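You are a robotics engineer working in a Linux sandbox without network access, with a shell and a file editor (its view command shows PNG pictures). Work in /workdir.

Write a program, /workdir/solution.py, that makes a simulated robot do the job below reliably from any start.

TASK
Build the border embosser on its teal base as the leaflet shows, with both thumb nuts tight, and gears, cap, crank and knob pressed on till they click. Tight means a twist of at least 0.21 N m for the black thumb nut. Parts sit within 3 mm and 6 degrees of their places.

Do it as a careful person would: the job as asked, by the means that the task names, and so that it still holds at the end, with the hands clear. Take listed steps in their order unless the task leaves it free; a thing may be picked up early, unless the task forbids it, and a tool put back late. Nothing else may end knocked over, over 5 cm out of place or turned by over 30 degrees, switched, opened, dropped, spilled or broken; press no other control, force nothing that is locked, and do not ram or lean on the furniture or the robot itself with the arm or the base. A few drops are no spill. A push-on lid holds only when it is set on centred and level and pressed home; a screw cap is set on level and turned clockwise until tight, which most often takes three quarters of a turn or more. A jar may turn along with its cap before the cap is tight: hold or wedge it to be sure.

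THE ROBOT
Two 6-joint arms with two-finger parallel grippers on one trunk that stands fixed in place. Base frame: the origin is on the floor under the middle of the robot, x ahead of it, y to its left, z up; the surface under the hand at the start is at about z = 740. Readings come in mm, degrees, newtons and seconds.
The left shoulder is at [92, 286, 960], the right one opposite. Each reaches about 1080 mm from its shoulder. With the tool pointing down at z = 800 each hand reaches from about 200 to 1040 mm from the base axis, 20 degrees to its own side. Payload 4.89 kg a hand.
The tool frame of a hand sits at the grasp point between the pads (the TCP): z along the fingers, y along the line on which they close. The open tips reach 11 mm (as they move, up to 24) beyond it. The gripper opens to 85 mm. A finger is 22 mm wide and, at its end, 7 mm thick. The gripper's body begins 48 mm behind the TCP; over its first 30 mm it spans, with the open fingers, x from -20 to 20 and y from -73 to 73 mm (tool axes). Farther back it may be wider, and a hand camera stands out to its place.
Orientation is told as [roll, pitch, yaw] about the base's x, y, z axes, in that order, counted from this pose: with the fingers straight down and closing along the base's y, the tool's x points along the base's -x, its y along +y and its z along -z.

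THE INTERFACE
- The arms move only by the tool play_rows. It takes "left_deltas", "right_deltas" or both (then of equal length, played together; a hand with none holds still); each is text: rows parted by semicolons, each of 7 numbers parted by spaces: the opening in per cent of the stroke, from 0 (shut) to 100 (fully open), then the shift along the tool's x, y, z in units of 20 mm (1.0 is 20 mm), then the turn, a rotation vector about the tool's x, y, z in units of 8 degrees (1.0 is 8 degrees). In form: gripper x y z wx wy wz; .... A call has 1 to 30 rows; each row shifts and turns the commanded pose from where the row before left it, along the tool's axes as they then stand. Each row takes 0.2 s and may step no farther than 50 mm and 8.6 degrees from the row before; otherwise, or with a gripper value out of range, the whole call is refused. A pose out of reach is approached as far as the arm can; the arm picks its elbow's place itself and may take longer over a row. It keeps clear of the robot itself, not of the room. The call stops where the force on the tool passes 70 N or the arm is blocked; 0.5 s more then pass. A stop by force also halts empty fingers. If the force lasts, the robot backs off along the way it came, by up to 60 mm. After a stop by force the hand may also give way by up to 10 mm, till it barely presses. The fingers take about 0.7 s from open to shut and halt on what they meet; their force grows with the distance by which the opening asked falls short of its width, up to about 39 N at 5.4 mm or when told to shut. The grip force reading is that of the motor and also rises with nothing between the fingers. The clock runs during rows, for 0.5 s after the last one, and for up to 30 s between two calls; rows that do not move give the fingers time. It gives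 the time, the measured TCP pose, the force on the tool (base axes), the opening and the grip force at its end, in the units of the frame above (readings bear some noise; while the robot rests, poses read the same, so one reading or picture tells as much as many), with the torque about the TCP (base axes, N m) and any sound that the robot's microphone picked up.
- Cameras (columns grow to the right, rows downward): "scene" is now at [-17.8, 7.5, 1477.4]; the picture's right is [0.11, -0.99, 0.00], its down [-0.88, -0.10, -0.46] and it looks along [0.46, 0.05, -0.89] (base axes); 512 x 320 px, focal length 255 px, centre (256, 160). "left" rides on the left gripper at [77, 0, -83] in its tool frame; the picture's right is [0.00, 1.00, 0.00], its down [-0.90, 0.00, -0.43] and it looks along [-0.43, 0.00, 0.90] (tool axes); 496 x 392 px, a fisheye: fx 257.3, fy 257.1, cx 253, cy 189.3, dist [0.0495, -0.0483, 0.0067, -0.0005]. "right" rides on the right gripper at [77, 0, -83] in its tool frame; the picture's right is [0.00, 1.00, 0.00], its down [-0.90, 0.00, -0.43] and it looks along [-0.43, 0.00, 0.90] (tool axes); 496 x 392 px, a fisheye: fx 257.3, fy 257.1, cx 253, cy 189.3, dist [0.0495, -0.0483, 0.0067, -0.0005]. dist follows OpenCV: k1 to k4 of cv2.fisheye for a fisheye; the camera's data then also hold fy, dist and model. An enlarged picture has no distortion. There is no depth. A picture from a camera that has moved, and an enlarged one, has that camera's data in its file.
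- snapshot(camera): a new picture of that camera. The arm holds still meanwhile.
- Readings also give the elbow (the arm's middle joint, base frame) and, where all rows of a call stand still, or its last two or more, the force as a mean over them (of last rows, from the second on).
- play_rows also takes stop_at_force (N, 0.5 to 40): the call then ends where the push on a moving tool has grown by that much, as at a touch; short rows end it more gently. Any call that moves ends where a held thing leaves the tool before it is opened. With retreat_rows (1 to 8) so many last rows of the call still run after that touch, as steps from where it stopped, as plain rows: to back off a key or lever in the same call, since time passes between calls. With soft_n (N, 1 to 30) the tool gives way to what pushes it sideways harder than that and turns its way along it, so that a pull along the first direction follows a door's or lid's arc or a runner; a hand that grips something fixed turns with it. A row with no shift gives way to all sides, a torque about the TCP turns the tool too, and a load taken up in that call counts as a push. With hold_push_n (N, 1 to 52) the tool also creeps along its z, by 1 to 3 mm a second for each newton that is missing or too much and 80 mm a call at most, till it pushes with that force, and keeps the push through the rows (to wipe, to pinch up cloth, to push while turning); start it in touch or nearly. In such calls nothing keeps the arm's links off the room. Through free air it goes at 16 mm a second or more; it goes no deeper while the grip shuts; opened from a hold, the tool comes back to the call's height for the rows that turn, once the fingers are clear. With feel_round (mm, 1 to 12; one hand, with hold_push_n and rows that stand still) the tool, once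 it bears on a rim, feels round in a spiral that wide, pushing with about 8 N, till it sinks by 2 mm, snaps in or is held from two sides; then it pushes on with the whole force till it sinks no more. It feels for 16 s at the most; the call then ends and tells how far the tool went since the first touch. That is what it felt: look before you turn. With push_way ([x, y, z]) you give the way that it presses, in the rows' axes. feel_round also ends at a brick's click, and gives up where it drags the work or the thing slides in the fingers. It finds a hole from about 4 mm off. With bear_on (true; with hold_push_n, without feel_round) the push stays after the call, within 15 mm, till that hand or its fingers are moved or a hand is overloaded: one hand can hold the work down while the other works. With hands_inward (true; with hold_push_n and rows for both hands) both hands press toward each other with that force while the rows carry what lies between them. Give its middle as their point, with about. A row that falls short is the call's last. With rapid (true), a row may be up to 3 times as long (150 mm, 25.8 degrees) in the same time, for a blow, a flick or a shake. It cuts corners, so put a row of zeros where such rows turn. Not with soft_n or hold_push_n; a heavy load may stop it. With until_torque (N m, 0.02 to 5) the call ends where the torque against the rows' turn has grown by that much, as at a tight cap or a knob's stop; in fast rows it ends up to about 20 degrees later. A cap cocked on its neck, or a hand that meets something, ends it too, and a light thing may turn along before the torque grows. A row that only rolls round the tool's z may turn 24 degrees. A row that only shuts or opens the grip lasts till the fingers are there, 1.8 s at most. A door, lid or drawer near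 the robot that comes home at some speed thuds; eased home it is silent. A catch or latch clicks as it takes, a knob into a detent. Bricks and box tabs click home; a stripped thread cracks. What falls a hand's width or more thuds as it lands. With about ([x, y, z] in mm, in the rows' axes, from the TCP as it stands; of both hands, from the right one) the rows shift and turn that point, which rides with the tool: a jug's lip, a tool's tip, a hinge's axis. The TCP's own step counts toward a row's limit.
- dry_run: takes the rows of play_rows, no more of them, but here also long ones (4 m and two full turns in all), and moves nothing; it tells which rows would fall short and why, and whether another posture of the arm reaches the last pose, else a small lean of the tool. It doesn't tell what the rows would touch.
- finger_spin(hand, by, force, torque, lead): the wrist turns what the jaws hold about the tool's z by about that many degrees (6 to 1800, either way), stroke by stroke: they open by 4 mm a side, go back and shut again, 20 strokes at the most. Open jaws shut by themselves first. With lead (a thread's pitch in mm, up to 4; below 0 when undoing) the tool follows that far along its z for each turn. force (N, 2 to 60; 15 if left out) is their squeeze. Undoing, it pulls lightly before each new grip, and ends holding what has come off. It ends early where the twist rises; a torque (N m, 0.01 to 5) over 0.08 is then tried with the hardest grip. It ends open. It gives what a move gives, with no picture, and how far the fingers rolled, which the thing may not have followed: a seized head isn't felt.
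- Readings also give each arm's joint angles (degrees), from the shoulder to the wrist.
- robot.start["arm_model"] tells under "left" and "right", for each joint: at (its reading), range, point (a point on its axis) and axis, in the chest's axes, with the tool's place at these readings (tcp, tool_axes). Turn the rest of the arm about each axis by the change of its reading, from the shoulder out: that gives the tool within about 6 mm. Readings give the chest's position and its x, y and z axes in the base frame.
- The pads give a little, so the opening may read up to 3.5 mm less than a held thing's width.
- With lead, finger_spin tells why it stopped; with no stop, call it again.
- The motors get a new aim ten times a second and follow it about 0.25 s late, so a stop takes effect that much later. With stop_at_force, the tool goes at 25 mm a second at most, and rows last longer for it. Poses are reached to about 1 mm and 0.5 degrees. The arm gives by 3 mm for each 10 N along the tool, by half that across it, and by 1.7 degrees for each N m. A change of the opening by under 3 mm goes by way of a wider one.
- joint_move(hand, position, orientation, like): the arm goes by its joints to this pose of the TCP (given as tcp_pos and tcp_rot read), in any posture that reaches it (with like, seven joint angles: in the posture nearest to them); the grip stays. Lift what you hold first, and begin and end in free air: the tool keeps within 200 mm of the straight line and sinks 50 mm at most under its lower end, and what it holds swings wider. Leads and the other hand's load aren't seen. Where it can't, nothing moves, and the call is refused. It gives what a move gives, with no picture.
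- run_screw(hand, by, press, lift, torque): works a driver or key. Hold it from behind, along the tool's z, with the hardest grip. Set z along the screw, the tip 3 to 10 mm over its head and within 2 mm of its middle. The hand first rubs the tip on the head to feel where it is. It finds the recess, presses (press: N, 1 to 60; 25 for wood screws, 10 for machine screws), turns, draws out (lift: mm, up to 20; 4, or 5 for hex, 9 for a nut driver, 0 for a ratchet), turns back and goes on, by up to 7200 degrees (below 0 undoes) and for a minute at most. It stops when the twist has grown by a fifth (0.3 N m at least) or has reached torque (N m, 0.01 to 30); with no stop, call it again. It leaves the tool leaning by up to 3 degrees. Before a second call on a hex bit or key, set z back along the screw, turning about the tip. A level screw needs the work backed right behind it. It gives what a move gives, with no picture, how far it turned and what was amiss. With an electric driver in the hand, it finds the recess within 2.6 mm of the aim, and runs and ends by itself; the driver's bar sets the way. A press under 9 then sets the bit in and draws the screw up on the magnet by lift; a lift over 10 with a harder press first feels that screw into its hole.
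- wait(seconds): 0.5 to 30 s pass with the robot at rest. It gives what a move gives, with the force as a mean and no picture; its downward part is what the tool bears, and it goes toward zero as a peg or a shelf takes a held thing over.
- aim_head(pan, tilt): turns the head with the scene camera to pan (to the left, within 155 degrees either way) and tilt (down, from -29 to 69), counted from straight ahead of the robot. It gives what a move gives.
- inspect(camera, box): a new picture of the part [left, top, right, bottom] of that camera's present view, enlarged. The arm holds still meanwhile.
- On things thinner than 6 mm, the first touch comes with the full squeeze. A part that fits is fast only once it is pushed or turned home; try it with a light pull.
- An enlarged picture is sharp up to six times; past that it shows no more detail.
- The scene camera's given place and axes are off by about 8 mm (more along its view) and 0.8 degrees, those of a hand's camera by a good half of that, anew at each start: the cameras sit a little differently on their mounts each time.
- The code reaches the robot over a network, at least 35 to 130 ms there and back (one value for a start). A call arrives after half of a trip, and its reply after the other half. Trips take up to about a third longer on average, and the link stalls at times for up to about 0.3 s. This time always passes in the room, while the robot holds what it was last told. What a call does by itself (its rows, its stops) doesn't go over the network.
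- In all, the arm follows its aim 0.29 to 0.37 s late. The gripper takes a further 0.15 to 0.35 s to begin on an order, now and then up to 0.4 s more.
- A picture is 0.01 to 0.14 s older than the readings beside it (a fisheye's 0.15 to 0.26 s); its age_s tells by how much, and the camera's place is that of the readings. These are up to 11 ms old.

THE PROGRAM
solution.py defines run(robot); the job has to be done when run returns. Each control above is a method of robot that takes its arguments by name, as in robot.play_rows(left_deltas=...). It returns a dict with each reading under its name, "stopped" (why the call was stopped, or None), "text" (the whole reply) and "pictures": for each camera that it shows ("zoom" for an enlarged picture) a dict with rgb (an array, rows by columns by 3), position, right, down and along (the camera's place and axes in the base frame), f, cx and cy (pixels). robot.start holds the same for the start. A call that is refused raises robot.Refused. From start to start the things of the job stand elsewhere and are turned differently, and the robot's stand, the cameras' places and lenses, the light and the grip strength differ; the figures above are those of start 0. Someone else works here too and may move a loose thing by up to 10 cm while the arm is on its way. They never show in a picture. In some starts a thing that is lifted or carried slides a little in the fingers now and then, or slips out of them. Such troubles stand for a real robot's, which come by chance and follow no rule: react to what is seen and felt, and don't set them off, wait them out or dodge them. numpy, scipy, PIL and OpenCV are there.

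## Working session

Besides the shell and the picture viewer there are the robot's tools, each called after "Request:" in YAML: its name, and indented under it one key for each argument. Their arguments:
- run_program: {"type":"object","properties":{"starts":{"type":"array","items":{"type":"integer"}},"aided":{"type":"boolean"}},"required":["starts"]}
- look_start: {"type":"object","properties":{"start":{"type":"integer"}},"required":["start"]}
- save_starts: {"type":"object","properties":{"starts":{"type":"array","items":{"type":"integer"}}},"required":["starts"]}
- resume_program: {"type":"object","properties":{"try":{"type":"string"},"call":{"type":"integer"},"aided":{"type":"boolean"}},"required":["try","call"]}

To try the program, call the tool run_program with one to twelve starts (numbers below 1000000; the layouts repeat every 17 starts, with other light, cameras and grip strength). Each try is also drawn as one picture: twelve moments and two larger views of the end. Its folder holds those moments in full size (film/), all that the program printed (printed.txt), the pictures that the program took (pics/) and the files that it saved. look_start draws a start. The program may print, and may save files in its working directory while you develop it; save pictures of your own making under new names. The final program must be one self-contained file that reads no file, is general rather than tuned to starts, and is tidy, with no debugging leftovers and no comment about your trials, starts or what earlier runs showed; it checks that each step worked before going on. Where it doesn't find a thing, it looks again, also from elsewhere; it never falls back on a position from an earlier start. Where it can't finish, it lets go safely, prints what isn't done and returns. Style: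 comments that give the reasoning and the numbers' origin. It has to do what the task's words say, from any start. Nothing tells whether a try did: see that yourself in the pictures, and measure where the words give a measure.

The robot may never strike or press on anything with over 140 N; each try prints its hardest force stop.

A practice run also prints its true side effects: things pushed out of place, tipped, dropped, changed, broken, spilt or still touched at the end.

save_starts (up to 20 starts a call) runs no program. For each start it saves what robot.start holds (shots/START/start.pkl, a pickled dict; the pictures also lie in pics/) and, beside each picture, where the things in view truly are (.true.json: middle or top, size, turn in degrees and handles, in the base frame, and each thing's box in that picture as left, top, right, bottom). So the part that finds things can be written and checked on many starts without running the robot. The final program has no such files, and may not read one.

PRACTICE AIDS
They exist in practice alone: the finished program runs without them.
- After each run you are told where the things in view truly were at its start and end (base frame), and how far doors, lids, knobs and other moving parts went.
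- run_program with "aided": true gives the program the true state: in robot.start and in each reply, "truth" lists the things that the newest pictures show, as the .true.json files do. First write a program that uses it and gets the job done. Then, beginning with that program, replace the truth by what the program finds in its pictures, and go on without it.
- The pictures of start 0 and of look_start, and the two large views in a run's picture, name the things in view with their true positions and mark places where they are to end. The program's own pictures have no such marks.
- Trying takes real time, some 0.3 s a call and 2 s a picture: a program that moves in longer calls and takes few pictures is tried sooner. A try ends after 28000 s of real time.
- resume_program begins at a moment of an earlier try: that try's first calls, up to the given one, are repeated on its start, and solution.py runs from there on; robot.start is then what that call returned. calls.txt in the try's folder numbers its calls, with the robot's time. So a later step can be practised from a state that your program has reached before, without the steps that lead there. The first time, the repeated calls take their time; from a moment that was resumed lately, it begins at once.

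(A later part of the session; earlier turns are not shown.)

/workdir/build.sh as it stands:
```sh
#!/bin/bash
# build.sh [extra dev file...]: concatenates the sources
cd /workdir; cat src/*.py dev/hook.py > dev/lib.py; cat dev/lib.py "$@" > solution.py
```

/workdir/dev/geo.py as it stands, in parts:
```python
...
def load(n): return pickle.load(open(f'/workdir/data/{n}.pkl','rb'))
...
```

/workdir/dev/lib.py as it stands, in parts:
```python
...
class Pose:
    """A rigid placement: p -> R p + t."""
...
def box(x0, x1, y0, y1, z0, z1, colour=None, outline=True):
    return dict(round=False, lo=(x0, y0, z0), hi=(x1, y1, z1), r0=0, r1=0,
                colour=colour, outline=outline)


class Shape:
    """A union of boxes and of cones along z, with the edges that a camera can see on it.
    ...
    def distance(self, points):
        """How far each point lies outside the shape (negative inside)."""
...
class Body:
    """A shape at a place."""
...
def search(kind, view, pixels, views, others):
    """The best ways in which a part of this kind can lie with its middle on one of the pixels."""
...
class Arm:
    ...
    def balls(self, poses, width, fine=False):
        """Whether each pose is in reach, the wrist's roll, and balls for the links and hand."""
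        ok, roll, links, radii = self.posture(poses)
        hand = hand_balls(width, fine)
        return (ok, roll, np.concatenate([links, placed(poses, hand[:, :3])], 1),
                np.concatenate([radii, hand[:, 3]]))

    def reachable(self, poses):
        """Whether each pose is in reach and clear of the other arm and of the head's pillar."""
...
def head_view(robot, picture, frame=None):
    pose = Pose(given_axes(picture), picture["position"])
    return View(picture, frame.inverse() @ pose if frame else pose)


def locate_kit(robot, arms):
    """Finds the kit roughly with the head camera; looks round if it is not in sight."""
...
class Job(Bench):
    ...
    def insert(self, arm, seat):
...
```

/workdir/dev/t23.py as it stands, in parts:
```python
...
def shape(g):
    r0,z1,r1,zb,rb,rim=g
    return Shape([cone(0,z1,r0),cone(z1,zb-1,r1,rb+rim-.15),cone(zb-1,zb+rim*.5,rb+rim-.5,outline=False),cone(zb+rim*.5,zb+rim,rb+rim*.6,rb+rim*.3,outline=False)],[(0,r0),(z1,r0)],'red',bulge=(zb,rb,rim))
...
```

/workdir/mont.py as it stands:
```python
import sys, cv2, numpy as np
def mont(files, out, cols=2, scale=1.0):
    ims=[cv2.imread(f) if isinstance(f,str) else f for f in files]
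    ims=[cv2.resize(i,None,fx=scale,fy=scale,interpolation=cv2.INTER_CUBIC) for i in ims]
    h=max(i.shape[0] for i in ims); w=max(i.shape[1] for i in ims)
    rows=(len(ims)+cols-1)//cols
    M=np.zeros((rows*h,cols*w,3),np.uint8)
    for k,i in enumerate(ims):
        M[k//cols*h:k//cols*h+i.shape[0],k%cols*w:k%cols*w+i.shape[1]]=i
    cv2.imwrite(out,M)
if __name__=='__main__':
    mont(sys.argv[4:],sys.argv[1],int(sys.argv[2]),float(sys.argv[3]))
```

```bash
cd /workdir && export OMP_NUM_THREADS=1 && ./build.sh && cat > dev/t28.py <<'E'
import sys; sys.path.insert(0,'dev')
from lib import *
import re
out,S=pickle.load(open('runs/017_start4/probe.pkl','rb'))
class Rb: start=S
L,Rr=Arm(Rb,'left'),Arm(Rb,'right'); L.other,Rr.other=Rr,L
rows=[]
for side,y,z,yaw,lean,g,R,t in out:
    if g!=35: continue
    m=re.search(r'row (\d): ([^;]*); short by ([\d.]+) mm and ([\d.]+)',t)
    if m and (m[1]!='3' or 'body' not in m[2]): continue
    arm=L if side=='left' else Rr
    x=100+float(m[3]) if m else 100
    P=Pose(R,(x,y,z))
    ok,roll,pts,rad=arm.balls([P],85)
    plate=Body(Shape([box(-135,140,-550,550,770,797)],step=100))
    d=plate.shape.distance(pts[0])-rad
    own=(np.linalg.norm(pts[:, 20:, None] - pts[:, None, :10], axis=3)- rad[20:, None] - rad[:10])[0]
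    i,j=np.unravel_index(own.argmin(),own.shape)
    basecol=(np.hypot(*(pts[0,10:,:2]-arm.root[:2]).T)-rad[10:]-75)[pts[0,10:,2]<960]
    print(side,y,z,yaw,lean,'stop' if m else 'free',round(x),'plate %.0f (%d)'%(d[10:].min(),10+d[10:].argmin()),'own %.0f (%d,%d)'%(own.min(),i+20,j),'col %.0f'%(basecol.min() if len(basecol) else 999),ok[0],arm.reachable([P])[0][0])
E
python dev/t28.py | awk '{print}' | cut -c1-110 | awk 'NR%1==0' | grep -v free | head -170
```

```text
left 141 750 0 (0, 0, 0) stop 181 plate 20 (36) own 35 (20,4) col 154 True True
left 141 750 0 (0, 25, 0) stop 178 plate 30 (49) own 95 (20,4) col 167 True True
left 141 750 0 (0, -20, 0) stop 273 plate 6 (30) own 45 (20,4) col 58 True True
left 141 750 0 (30, 0, 0) stop 184 plate 16 (30) own 148 (20,5) col 180 True True
left 141 750 0 (-30, 0, 0) stop 296 plate 61 (30) own 16 (20,4) col 28 False False
left 141 750 -45 (0, 0, 0) stop 226 plate 25 (54) own 55 (20,4) col 149 True True
left 141 750 -45 (0, 25, 0) stop 208 plate 24 (64) own 113 (20,5) col 163 True True
left 141 750 -45 (0, -20, 0) stop 243 plate 8 (30) own 33 (20,4) col 45 True True
left 141 750 -45 (30, 0, 0) stop 226 plate 22 (58) own 158 (20,5) col 202 True True
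left 141 750 -45 (-30, 0, 0) stop 296 plate 76 (30) own 16 (20,4) col 28 False False
left 141 750 -90 (0, 0, 0) stop 239 plate 26 (53) own 62 (20,4) col 169 True True
left 141 750 -90 (0, 25, 0) stop 215 plate 20 (61) own 116 (20,5) col 181 True True
left 141 750 -90 (0, -20, 0) stop 256 plate 15 (57) own 38 (20,4) col 50 True True
left 141 750 -90 (30, 0, 0) stop 239 plate 24 (55) own 162 (20,5) col 216 True True
left 141 750 -90 (-30, 0, 0) stop 299 plate 84 (56) own 18 (20,4) col 31 False False
left 141 750 -135 (0, 0, 0) stop 225 plate 24 (53) own 55 (20,4) col 171 True True
left 141 750 -135 (0, 25, 0) stop 207 plate 23 (61) own 112 (20,5) col 179 True True
left 141 750 -135 (0, -20, 0) stop 243 plate 17 (57) own 33 (20,4) col 45 True True
left 141 750 -135 (30, 0, 0) stop 214 plate 15 (51) own 155 (20,5) col 190 True True
left 141 750 -135 (-30, 0, 0) stop 298 plate 93 (57) own 17 (20,4) col 30 False False
left 141 750 -170 (0, 0, 0) stop 190 plate 19 (51) own 39 (20,4) col 155 True True
left 141 750 -170 (0, 25, 0) stop 188 plate 31 (61) own 101 (20,4) col 170 True True
left 141 750 -170 (0, -20, 0) stop 209 plate 5 (28) own 23 (20,4) col 34 False False
left 141 750 -170 (30, 0, 0) stop 185 plate 9 (28) own 148 (20,5) col 177 True True
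left 141 750 -170 (-30, 0, 0) stop 298 plate 101 (28) own 17 (20,4) col 30 False False
left 141 750 45 (0, 0, 0) stop 226 plate 25 (38) own 55 (20,4) col 172 True True
left 141 750 45 (0, 25, 0) stop 208 plate 24 (48) own 113 (20,5) col 180 True True
left 141 750 45 (0, -20, 0) stop 243 plate 8 (30) own 33 (20,4) col 45 True True
left 141 750 45 (30, 0, 0) stop 234 plate 15 (30) own 160 (20,5) col 199 True True
left 141 750 45 (-30, 0, 0) stop 296 plate 91 (42) own 16 (20,4) col 28 False False
left 141 770 0 (0, 0, 0) stop 176 plate 18 (36) own 37 (20,4) col 152 True True
left 141 770 0 (0, 25, 0) stop 179 plate 24 (48) own 100 (20,4) col 168 True True
left 141 770 0 (0, -20, 0) stop 189 plate 15 (30) own 17 (20,4) col 145 False False
left 141 770 0 (30, 0, 0) stop 182 plate 21 (52) own 150 (20,5) col 179 True True
left 141 770 0 (-30, 0, 0) stop 295 plate 71 (30) own 14 (20,4) col 179 False False
left 141 770 -45 (0, 0, 0) stop 209 plate 13 (52) own 51 (20,4) col 142 True True
left 141 770 -45 (0, 25, 0) stop 208 plate 23 (64) own 116 (20,5) col 163 True True
left 141 770 -45 (0, -20, 0) stop 237 plate 20 (54) own 30 (20,4) col 141 True True
left 141 770 -45 (30, 0, 0) stop 224 plate 22 (54) own 160 (20,5) col 201 True True
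left 141 770 -45 (-30, 0, 0) stop 295 plate 79 (30) own 14 (20,4) col 155 False False
left 141 770 -90 (0, 0, 0) stop 222 plate 14 (51) own 57 (20,4) col 158 True True
left 141 770 -90 (0, 25, 0) stop 216 plate 21 (61) own 120 (20,5) col 182 True True
left 141 770 -90 (0, -20, 0) stop 253 plate 22 (55) own 35 (20,4) col 156 True True
left 141 770 -90 (30, 0, 0) stop 239 plate 28 (51) own 164 (20,5) col 216 True True
left 141 770 -90 (-30, 0, 0) stop 297 plate 85 (54) own 15 (20,4) col 181 False False
left 141 770 -135 (0, 0, 0) stop 211 plate 15 (51) own 52 (20,4) col 165 True True
left 141 770 -135 (0, 25, 0) stop 207 plate 22 (61) own 115 (20,5) col 179 True True
left 141 770 -135 (0, -20, 0) stop 239 plate 22 (53) own 30 (20,4) col 165 True True
left 141 770 -135 (30, 0, 0) stop 209 plate 21 (51) own 156 (20,5) col 187 True True
left 141 770 -135 (-30, 0, 0) stop 295 plate 93 (55) own 14 (20,4) col 179 False False
left 141 770 -170 (0, 0, 0) stop 186 plate 18 (51) own 41 (20,4) col 153 True True
left 141 770 -170 (0, 25, 0) stop 186 plate 24 (61) own 104 (20,4) col 169 True True
left 141 770 -170 (0, -20, 0) stop 202 plate 18 (51) own 20 (20,4) col 148 False False
left 141 770 -170 (30, 0, 0) stop 185 plate 24 (61) own 151 (20,5) col 177 True True
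left 141 770 -170 (-30, 0, 0) stop 296 plate 106 (28) own 15 (20,4) col 180 False False
left 141 770 45 (0, 0, 0) stop 209 plate 13 (36) own 51 (20,4) col 164 True True
left 141 770 45 (0, 25, 0) stop 208 plate 23 (48) own 116 (20,5) col 180 True True
left 141 770 45 (0, -20, 0) stop 237 plate 20 (38) own 30 (20,4) col 164 True True
left 141 770 45 (30, 0, 0) stop 208 plate 9 (30) own 156 (20,5) col 187 True True
left 141 770 45 (-30, 0, 0) stop 295 plate 93 (40) own 14 (20,4) col 179 False False
left 141 800 0 (0, 0, 0) stop 175 plate 22 (48) own 46 (20,4) col 151 True True
left 141 800 0 (0, 25, 0) stop 179 plate 24 (48) own 109 (20,5) col 168 True True
left 141 800 0 (0, -20, 0) stop 175 plate 21 (49) own 18 (20,4) col 140 False False
left 141 800 0 (30, 0, 0) stop 178 plate 18 (52) own 155 (20,5) col 177 True True
left 141 800 0 (-30, 0, 0) stop 286 plate 87 (30) own 10 (20,4) col 174 False False
left 141 800 -45 (0, 0, 0) stop 206 plate 20 (64) own 58 (20,4) col 141 True True
left 141 800 -45 (0, 25, 0) stop 150 plate 3 (61) own 94 (20,4) col 138 True True
left 141 800 -45 (0, -20, 0) stop 209 plate 15 (52) own 24 (20,4) col 132 False False
left 141 800 -45 (30, 0, 0) stop 208 plate 16 (52) own 162 (20,5) col 195 True True
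left 141 800 -45 (-30, 0, 0) stop 284 plate 83 (30) own 8 (20,4) col 147 False False
left 141 800 -90 (0, 0, 0) stop 220 plate 22 (61) own 65 (20,4) col 157 True True
left 141 800 -90 (0, 25, 0) stop 129 plate 10 (61) own 83 (20,4) col 129 True True
left 141 800 -90 (0, -20, 0) stop 225 plate 14 (51) own 28 (20,4) col 140 True True
left 141 800 -90 (30, 0, 0) stop 221 plate 24 (61) own 165 (20,5) col 207 True True
left 141 800 -90 (-30, 0, 0) stop 287 plate 82 (52) own 11 (20,4) col 180 False False
left 141 800 -135 (0, 0, 0) stop 209 plate 23 (61) own 60 (20,4) col 164 True True
left 141 800 -135 (0, 25, 0) stop 147 plate 3 (64) own 92 (20,4) col 155 True True
left 141 800 -135 (0, -20, 0) stop 211 plate 15 (51) own 25 (20,4) col 154 False False
left 141 800 -135 (30, 0, 0) stop 142 plate 5 (61) own 150 (20,5) col 166 True True
left 141 800 -135 (-30, 0, 0) stop 285 plate 87 (51) own 9 (20,4) col 177 False False
left 141 800 -170 (0, 0, 0) stop 185 plate 24 (61) own 50 (20,4) col 153 True True
left 141 800 -170 (0, 25, 0) stop 186 plate 24 (61) own 112 (20,5) col 169 True True
left 141 800 -170 (0, -20, 0) stop 185 plate 22 (62) own 20 (20,4) col 142 False False
left 141 800 -170 (30, 0, 0) stop 169 plate 19 (61) own 154 (20,5) col 171 True True
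left 141 800 -170 (-30, 0, 0) stop 286 plate 115 (28) own 10 (20,4) col 182 False False
left 141 800 45 (0, 0, 0) stop 206 plate 20 (48) own 58 (20,4) col 163 True True
left 141 800 45 (0, 25, 0) stop 150 plate 3 (45) own 94 (20,4) col 156 True True
left 141 800 45 (0, -20, 0) stop 209 plate 15 (36) own 24 (20,4) col 153 False False
left 141 800 45 (30, 0, 0) stop 143 plate 5 (48) own 150 (20,5) col 166 True True
left 141 800 45 (-30, 0, 0) stop 284 plate 86 (36) own 8 (20,4) col 177 False False
left 141 840 0 (-30, 0, 0) stop 269 plate 114 (30) own 12 (20,4) col 165 False False
left 141 840 -45 (-30, 0, 0) stop 269 plate 98 (64) own 12 (20,4) col 138 False False
left 141 840 -90 (-30, 0, 0) stop 270 plate 80 (64) own 12 (20,4) col 166 False False
left 141 840 -135 (-30, 0, 0) stop 269 plate 86 (61) own 12 (20,4) col 167 False False
left 141 840 -170 (-30, 0, 0) stop 270 plate 110 (61) own 12 (20,4) col 175 False False
left 141 840 45 (-30, 0, 0) stop 269 plate 86 (48) own 12 (20,4) col 167 False False
left 141 900 0 (-30, 0, 0) stop 203 plate 86 (48) own 19 (20,4) col 137 False False
left 141 900 -45 (-30, 0, 0) stop 200 plate 108 (64) own 18 (20,4) col 100 False False
left 141 900 -90 (-30, 0, 0) stop 199 plate 88 (64) own 18 (20,4) col 114 False False
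left 141 900 -135 (-30, 0, 0) stop 199 plate 76 (64) own 18 (20,4) col 127 False False
left 141 900 -170 (-30, 0, 0) stop 203 plate 82 (61) own 19 (20,4) col 132 False False
left 141 900 45 (-30, 0, 0) stop 200 plate 76 (45) own 18 (20,4) col 128 False False
right -30 755 0 (0, 0, 0) stop 180 plate 19 (36) own 133 (20,5) col 255 True True
right -30 755 0 (0, 25, 0) stop 180 plate 30 (48) own 169 (20,5) col 268 True True
right -30 755 0 (0, -20, 0) stop 199 plate 0 (30) own 123 (20,4) col 252 True True
right -30 755 0 (30, 0, 0) stop 185 plate 21 (30) own 41 (20,4) col 48 True True
right -30 755 0 (-30, 0, 0) stop 185 plate 21 (30) own 223 (20,7) col 282 True True
right -30 755 -45 (0, 0, 0) stop 227 plate 27 (36) own 146 (20,5) col 252 True True
right -30 755 -45 (0, 25, 0) stop 210 plate 25 (48) own 182 (20,5) col 263 True True
right -30 755 -45 (0, -20, 0) stop 245 plate 13 (30) own 133 (20,5) col 176 True True
right -30 755 -45 (30, 0, 0) stop 229 plate 12 (30) own 58 (20,4) col 70 True True
right -30 755 -45 (-30, 0, 0) stop 227 plate 24 (40) own 228 (20,7) col 307 True True
right -30 755 -90 (0, 0, 0) stop 239 plate 28 (35) own 149 (20,5) col 259 True True
right -30 755 -90 (0, 25, 0) stop 215 plate 20 (45) own 184 (20,5) col 268 True True
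right -30 755 -90 (0, -20, 0) stop 256 plate 17 (41) own 135 (20,5) col 179 True True
right -30 755 -90 (30, 0, 0) stop 239 plate 25 (38) own 62 (20,4) col 76 True True
right -30 755 -90 (-30, 0, 0) stop 239 plate 25 (37) own 229 (20,7) col 312 True True
right -30 755 -135 (0, 0, 0) stop 226 plate 26 (35) own 145 (20,5) col 273 True True
right -30 755 -135 (0, 25, 0) stop 207 plate 22 (45) own 180 (20,5) col 279 True True
right -30 755 -135 (0, -20, 0) stop 242 plate 18 (39) own 132 (20,4) col 175 True True
right -30 755 -135 (30, 0, 0) stop 226 plate 23 (39) own 56 (20,4) col 68 True True
right -30 755 -135 (-30, 0, 0) stop 212 plate 14 (35) own 226 (20,7) col 291 True True
right -30 755 -170 (0, 0, 0) stop 190 plate 19 (35) own 136 (20,5) col 257 True True
right -30 755 -170 (0, 25, 0) stop 188 plate 29 (45) own 172 (20,5) col 270 True True
right -30 755 -170 (0, -20, 0) stop 208 plate 10 (28) own 125 (20,4) col 254 True True
right -30 755 -170 (30, 0, 0) stop 190 plate 18 (41) own 42 (20,4) col 50 True True
right -30 755 -170 (-30, 0, 0) stop 184 plate 14 (28) own 223 (20,7) col 280 True True
right -30 755 45 (0, 0, 0) stop 227 plate 27 (52) own 146 (20,5) col 273 True True
right -30 755 45 (0, 25, 0) stop 210 plate 25 (64) own 182 (20,5) col 281 True True
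right -30 755 45 (0, -20, 0) stop 245 plate 13 (30) own 133 (20,5) col 176 True True
right -30 755 45 (30, 0, 0) stop 227 plate 24 (56) own 57 (20,4) col 69 True True
right -30 755 45 (-30, 0, 0) stop 229 plate 12 (30) own 228 (20,7) col 297 True True
left 350 755 0 (0, 0, 0) stop 328 plate 98 (30) own 9 (20,4) col 102 False False
left 350 755 0 (0, 25, 0) stop 217 plate 64 (48) own 14 (20,4) col 46 False False
left 350 755 0 (30, 0, 0) stop 261 plate 36 (30) own 7 (20,4) col 72 False False
left 350 755 0 (-30, 0, 0) stop 332 plate 96 (30) own 14 (20,4) col 94 False False
left 350 755 -45 (0, 0, 0) stop 328 plate 120 (30) own 9 (20,4) col 113 False False
left 350 755 -45 (0, 25, 0) stop 219 plate 34 (64) own 16 (20,4) col 52 False False
left 350 755 -45 (30, 0, 0) stop 262 plate 58 (58) own 8 (20,4) col 63 False False
left 350 755 -45 (-30, 0, 0) stop 331 plate 112 (30) own 13 (20,4) col 118 False False
left 350 755 -90 (0, 0, 0) stop 330 plate 117 (53) own 11 (20,4) col 126 False False
left 350 755 -90 (0, 25, 0) stop 217 plate 22 (61) own 14 (20,4) col 45 False False
left 350 755 -90 (30, 0, 0) stop 262 plate 48 (55) own 8 (20,4) col 78 False False
left 350 755 -90 (-30, 0, 0) stop 332 plate 117 (58) own 14 (20,4) col 120 False False
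left 350 755 -135 (0, 0, 0) stop 329 plate 128 (53) own 10 (20,4) col 131 False False
left 350 755 -135 (0, 25, 0) stop 216 plate 31 (61) own 13 (20,4) col 42 False False
left 350 755 -135 (30, 0, 0) stop 262 plate 63 (51) own 8 (20,4) col 78 False False
left 350 755 45 (0, 0, 0) stop 328 plate 120 (30) own 9 (20,4) col 130 False False
left 350 755 45 (0, 25, 0) stop 219 plate 34 (48) own 16 (20,4) col 45 False False
left 350 755 45 (30, 0, 0) stop 262 plate 43 (30) own 8 (20,4) col 78 False False
left 350 755 45 (-30, 0, 0) stop 331 plate 127 (42) own 13 (20,4) col 127 False False
left 350 840 0 (0, 0, 0) stop 284 plate 132 (30) own 16 (20,4) col 61 False False
left 350 840 0 (0, 25, 0) stop 211 plate 68 (48) own 13 (30,1) col 63 True True
left 350 840 0 (0, -20, 0) stop 394 plate 157 (30) own 11 (20,4) col 137 False False
left 350 840 0 (30, 0, 0) stop 213 plate 61 (64) own 15 (20,4) col 42 False False
left 350 840 0 (-30, 0, 0) stop 304 plate 130 (30) own 20 (30,3) col 66 True True
left 350 840 -45 (0, 0, 0) stop 285 plate 105 (64) own 17 (20,4) col 70 False False
left 350 840 -45 (0, 25, 0) stop 204 plate 52 (64) own 22 (56,3) col 37 True True
left 350 840 -45 (0, -20, 0) stop 393 plate 179 (30) own 11 (20,4) col 148 False False
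left 350 840 -45 (30, 0, 0) stop 212 plate 33 (64) own 14 (20,4) col 20 False False
left 350 840 -45 (-30, 0, 0) stop 295 plate 117 (30) own 15 (58,3) col 82 True True
left 350 840 -90 (0, 0, 0) stop 284 plate 94 (61) own 16 (20,4) col 83 False False
left 350 840 -90 (0, 25, 0) stop 206 plate 53 (61) own 24 (55,3) col 36 True True
left 350 840 -90 (0, -20, 0) stop 393 plate 178 (55) own 11 (20,4) col 162 False False
left 350 840 -90 (30, 0, 0) stop 211 plate 34 (61) own 14 (20,4) col 37 False False
left 350 840 -90 (-30, 0, 0) stop 291 plate 100 (64) own 19 (57,3) col 79 False False
left 350 840 -135 (0, 0, 0) stop 282 plate 103 (61) own 15 (20,4) col 85 False False
left 350 840 -135 (0, 25, 0) stop 188 plate 46 (64) own 20 (28,3) col 16 True True
left 350 840 -135 (0, -20, 0) stop 392 plate 190 (55) own 10 (20,4) col 168 False False
left 350 840 -135 (30, 0, 0) stop 211 plate 55 (61) own 14 (20,4) col 32 False False
```

```bash
cd /workdir && export OMP_NUM_THREADS=1 && cat > dev/t28.py <<'E'
import sys; sys.path.insert(0,'dev')
from lib import *
import re
out,S=pickle.load(open('runs/017_start4/probe.pkl','rb'))
class Rb: start=S
L,Rr=Arm(Rb,'left'),Arm(Rb,'right'); L.other,Rr.other=Rr,L
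rows=[]
for side,y,z,yaw,lean,g,R,t in out:
    if g!=35: continue
    m=re.search(r'row (\d): ([^;]*); short by ([\d.]+) mm and ([\d.]+)',t)
    if not m or (m[1]!='3' or 'body' not in m[2]): continue
    arm=L if side=='left' else Rr
    P=Pose(R,(100+float(m[3]),y,z))
    ok,roll,pts,rad=arm.balls([P],85)
    own=(np.linalg.norm(pts[:, 20:, None] - pts[:, None, :10], axis=3)- rad[20:, None] - rad[:10])[0]
    if own.min()>26: rows.append((pts[0,10:],rad[10:],(side,y,z,yaw,lean)))
def gaps(x,z1,z0):
    sh=Shape([box(-135,x,-550,550,z0,z1)],step=1000)
    return np.array([(sh.distance(p)-r).min() for p,r,_ in rows])
res=[]
for x in (135,140,145):
  for z1 in range(770,800,3):
    for th in (10,20,30,40,60):
        g=gaps(x,z1,z1-th); res.append((g.std(),x,z1,th,g.mean(),g.min(),g.max()))
for r in sorted(res)[:8]: print(np.round(r,1))
_,x,z1,th,*_=sorted(res)[0]
g=gaps(x,z1,z1-th)
for k in np.argsort(g)[[0,1,2,3,4,5,-8,-7,-6,-5,-4,-3,-2,-1]]: print(rows[k][2],round(g[k]))
print(len(g), np.percentile(g,[10,50,90]))
E
python dev/t28.py
```

```text
[  2.7 145.  782.   30.   19.6  13.5  27.5]
[  2.7 145.  782.   40.   19.5  13.5  27.5]
[  2.7 145.  782.   60.   19.5  13.5  27.5]
[  2.7 145.  782.   20.   19.6  13.5  27.5]
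[  2.7 145.  785.   40.   18.7  12.3  26.1]
[  2.7 145.  785.   60.   18.7  12.3  26.1]
[  2.7 145.  785.   30.   18.7  12.3  26.1]
[  2.8 145.  785.   20.   18.8  12.3  26.1]
('right', -30, 755, -170, (30, 0, 0)) 13
('left', 141, 750, 0, (0, -20, 0)) 15
('right', -30, 755, -90, (0, 25, 0)) 15
('left', 141, 750, -90, (0, 25, 0)) 15
('right', -30, 755, 0, (0, -20, 0)) 15
('left', 141, 750, -170, (0, 0, 0)) 15
('left', 141, 800, -90, (0, -20, 0)) 24
('left', 141, 770, -135, (0, -20, 0)) 24
('left', 141, 800, -170, (0, 25, 0)) 24
('left', 141, 770, -90, (0, -20, 0)) 24
('right', -30, 755, 45, (0, 0, 0)) 25
('right', -30, 755, -45, (0, 0, 0)) 25
('right', -30, 755, -90, (0, 0, 0)) 25
('left', 141, 770, -90, (30, 0, 0)) 27
94 [16.85 19.39 23.51]
```

```bash
cd /workdir && export OMP_NUM_THREADS=1 && python - <<'E'
from PIL import Image
a=Image.open('runs/016_start4/pics/004_scene.png').resize((1536,960),Image.LANCZOS); a.save('tmp/s.png')
E
cat dev/t27.py
```

```text
from geo import *
ims=[]
for n in range(17):
    S=pickle.load(open(f'shots/{n}/start.pkl','rb')); pic=S['pictures']['scene']; v=head_view(None,pic)
    kit,m=find_base(v,np.array([600,0,767.]),560,5,range(-8,9,4))
    im=pic['rgb'][...,::-1].copy()
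    for pts,col in ((outline_samples(rectangle(*TABLE,0),12)[0],(0,0,255)),):
        for x,y in v.project(kit(pts)):
            if 0<=x<511 and 0<=y<319: im[int(y),int(x)]=col
    cv2.putText(im,f'{n} {kit.t[0]:.0f} {kit.t[1]:.0f}',(3,14),0,.5,(255,0,0)); ims.append(im[:256])
mont([ims[i] for i in (0,2,3,4,5,7,8,9,11,12,14,16)],'tmp/s.png',3,1)
```

View /workdir/tmp/s.png

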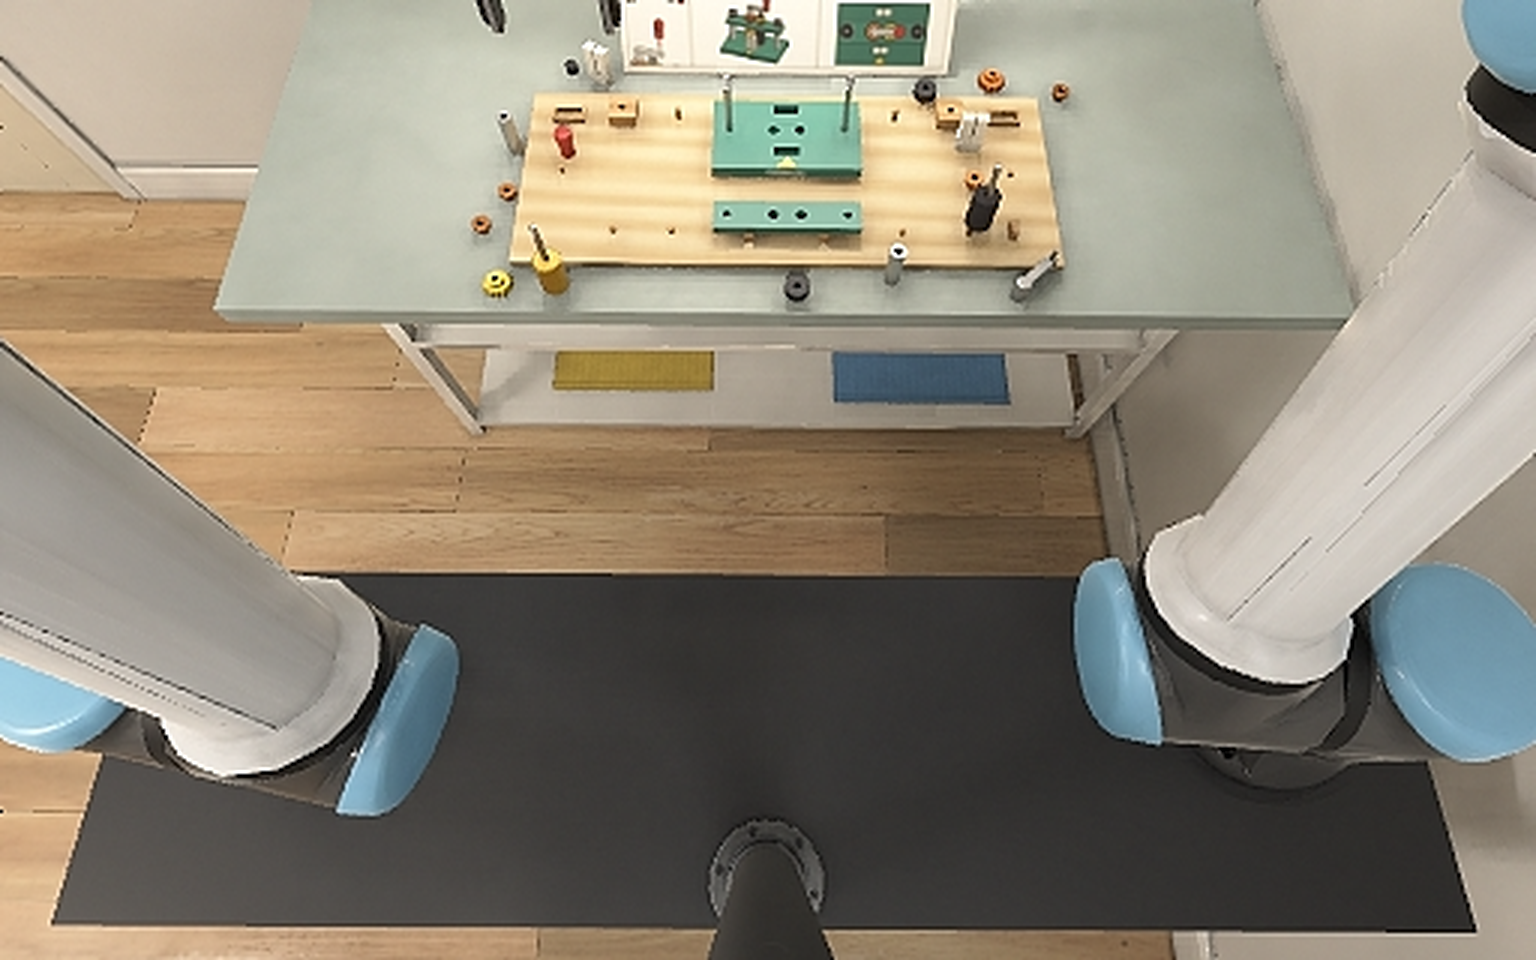

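```bash
cd /workdir && export OMP_NUM_THREADS=1 && python - <<'E'
import json, numpy as np
c=json.load(open('runs/016_start4/pics/004_scene.json'))
def at(u,v,z):
    u,v=u/3,v/3
    r=np.array(c['along'])+np.array(c['right'])*(u-c['cx'])/c['f']+np.array(c['down'])*(v-c['cy'])/c['f']; p=np.array(c['position']); return np.round(p+r*(z-p[2])/r[2])
for n,u,v,z in (('right wall',1100,500,0),('right wall',1172,945,0),('back',200,200,0),('table FR',1356,315,740),('table FL',215,308,740),('table R',1254,0,740),('base',786,130,767)): print(n,at(u,v,z))
E
```

```text
right wall [ 499. -673.    0.]
right wall [-285. -671.    0.]
back [1259. 1354.    0.]
table FR [ 453. -653.  740.]
table FL [462. 616. 740.]
table R [ 947. -652.  740.]
base [692. -21. 767.]
```

```bash
cd /workdir && export OMP_NUM_THREADS=1 && cat dev/geo.py | head -40; cat dev/t20.py; cat > dev/t29.py <<'E'
from geo import *
for n in range(17):
    S=pickle.load(open(f'shots/{n}/start.pkl','rb')); pic=S['pictures']['scene']; v=head_view(None,pic)
    class Rb: start=S
    J=Job(Rb); locate_kit(Rb,J.arms); a=J.arms[1]
    _,_,p,r=a.balls([a.home,a.pose],85)
    print(n,a.kit.t.round(),round(a.kit.yaw,1),'home min y',(p[0,:,1]-r).min().round(),(p[0,:,1]-r).argmin(),'start',(p[1,:,1]-r).min().round(),(p[1,:,1]-r).argmin())
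E
python dev/t29.py
```

```text
"""dev: load runs, refit calibration, fit shape parameters"""
import sys,glob,os; sys.path[:0]=['/workdir','/workdir/dev']
from lib import *
from mont import mont
def draw(v,bodies,scale=2,col=(0,0,255),crop=None):
    im=cv2.resize(v.rgb[...,::-1],None,fx=scale,fy=scale,interpolation=cv2.INTER_CUBIC)
    for b in bodies:
        p,t=b.shape.edges(b.pose.local(v.eye)); q=(v.project(b.pose(p))+.5)*scale-.5
        for x,y in q:
            if 0<=x<im.shape[1]-1 and 0<=y<im.shape[0]-1: im[int(y+.5),int(x+.5)]=col
    if crop is not None:
        c,h=crop; c=(v.project(c)*scale).astype(int); im=cv2.copyMakeBorder(im,h,h,h,h,cv2.BORDER_CONSTANT); c=np.clip(c,0,im.shape[0]-2*h-1); im=im[c[1]:c[1]+2*h,c[0]:c[0]+2*h]
    return im
from scipy.spatial import cKDTree
GOOD=[17,18,19,20,22,23,24,25,26,28,29,31,32,33]
def load(n): return pickle.load(open(f'/workdir/data/{n}.pkl','rb'))
def fitp(build,x0,views,reaches=(8,5,3,2,1.5),spread=3.0,occl=(),minc=5):
    """build(x)-> list of (body, views or None)"""
    x0=np.array(x0,float); x=x0.copy()
    for reach in reaches:
        M=[]
        for k,(b,vs) in enumerate(build(x)):
            for v in (views if vs is None else vs):
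                if not v.inside(v.project(b.centre),-b.shape.reach/v.pixel_size(b.centre)): continue
                p,t=b.shape.edges(b.pose.local(v.eye)); p=b.pose(p); t=t@b.pose.R.T
                ok=v.inside(v.project(p),5)
                for o in list(occl)+v.blockers: ok&=~o.hides(v.eye,p)
                if ok.sum()<4: continue
                f,n,c=v.find_edges(p[ok],t[ok],reach); u=c>minc
                if u.sum()>2: M.append((k,v,f[u],n[u]))
        def res(x):
            B=build(x); out=[(x-x0)/spread]
            for k,v,f,n in M:
                b=B[k][0]; p,t=b.shape.edges(b.pose.local(v.eye)); p=b.pose(p); t=t@b.pose.R.T
                q=v.project(p); nn=v.normals(p,t); w=reach*2
                feat=lambda n:w*np.stack([n[:,0]**2-n[:,1]**2,2*n[:,0]*n[:,1]],1)
                i=cKDTree(np.hstack([q,feat(nn)])).query(np.hstack([f,feat(n)]))[1]
                out.append(((f-q[i])*nn[i]).sum(1)*np.sign((nn[i]*n).sum(1)))
            return np.concatenate(out)
        for it in range(2):
"""plan all seats offline on the detected parts"""
from geo import *
class R: pass
def job_of(n,D):
    r=R(); r.start=pickle.load(open(f'shots/{n%17}/start.pkl','rb')); b=Job(r)
    for a in b.arms: kR,kt,a.lean,a.mount,a.bias=D[a.side]; a.kit=Pose(kR,kt)
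    return b
def rehearse(b,verbose=False):
    out=[]
    for s in SEATS:
        if s in b.built: continue
        for k in range(5):
            c=[p for p in b.loose if p.kind is s.kind]
            if not c: out.append(f'{s.name}:NONE'); break
            t0=time.process_time(); pl=b.plan_for(s,c,k==0); dt=time.process_time()-t0
            if dt>8: out.append(f'({dt:.0f}s)')
            if not pl: out.append(f'{s.name}:STUCK {[(p.centre.round(),round(p.pose.tilt)) for p in c]}'); b.loose.remove(c[0]); break
            b.loose.remove(pl.part)
            d=f'{s.kind.name} {pl.arm.side[0]} t{pl.part.pose.tilt:.0f} w{pl.grasp.width} z{pl.grasp.tool.t[2]-tip_depth(pl.grasp.width):.1f} s{pl.grasp.slant} p{pl.play} c{pl.cost:.1f}'
            if pl.direct:
                if pl.cost>3.5 or verbose or k: out.append(d)
                break
            spots=free_spots(pl.arm,pl.part.centre,b.bodies())
            end=best_rest(pl.arm,s.kind,pl.grasp,spots,b.bodies())
            if s.kind is CRANK and end.tilt<1: end=resting(CRANK,end.R@turn(20*Y),end(CRANK.shape.centre),ground(end.t)+2).pose
            out.append('ASIDE '+d+f' ->t{end.tilt:.0f}'); b.loose.append(Part(s.kind,end.shifted(-2*Z))); b.loose[-1].sharp=1
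        b.built[s]=Part(s.kind,s.pose)
    return out
if __name__=='__main__':
  for n in map(int,sys.argv[1:]):
    D=load(n); b=job_of(n,D); t0=time.process_time()
    b.loose=[Part(KINDS[i],Pose(R_,t)) for i,R_,t in pickle.load(open(f'data/{n}_parts.pkl','rb'))]+[Part(BRIDGE,Pose(None,(-130,0,19)))]
    out=rehearse(b,len(sys.argv)==2)
    print(n,f'{time.process_time()-t0:.0f}s',' | '.join(out),flush=True)
0 [390.  90. 740.] 0.0 home min y -656.0 17 start -580.0 0
1 [520. -30. 740.] 0.0 home min y -536.0 17 start -548.0 17
2 [515. -25. 740.] 0.0 home min y -541.0 17 start -501.0 17
3 [465.  80. 740.] 0.0 home min y -646.0 17 start -570.0 0
4 [695. -15. 740.] 0.0 home min y -551.0 17 start -479.0 17
5 [410. -25. 740.] 0.0 home min y -541.0 17 start -487.0 17
6 [470. -70. 740.] 0.0 home min y -496.0 17 start -591.0 17
7 [475.  35. 740.] 0.0 home min y -601.0 17 start -525.0 0
8 [525.  93. 740.] 4.0 home min y -642.0 17 start -549.0 0
9 [520. -15. 740.] 0.0 home min y -551.0 17 start -523.0 17
10 [770.  35. 740.] 0.0 home min y -601.0 17 start -525.0 0
11 [420. -65. 740.] 0.0 home min y -501.0 17 start -482.0 17
12 [415.  80. 740.] 0.0 home min y -646.0 17 start -570.0 0
13 [425. -15. 740.] 0.0 home min y -551.0 17 start -535.0 17
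14 [500. -35. 740.] 0.0 home min y -531.0 17 start -477.0 17
15 [430.  85. 740.] 0.0 home min y -651.0 17 start -575.0 0
16 [470.   0. 740.] 0.0 home min y -566.0 17 start -490.0 0
```

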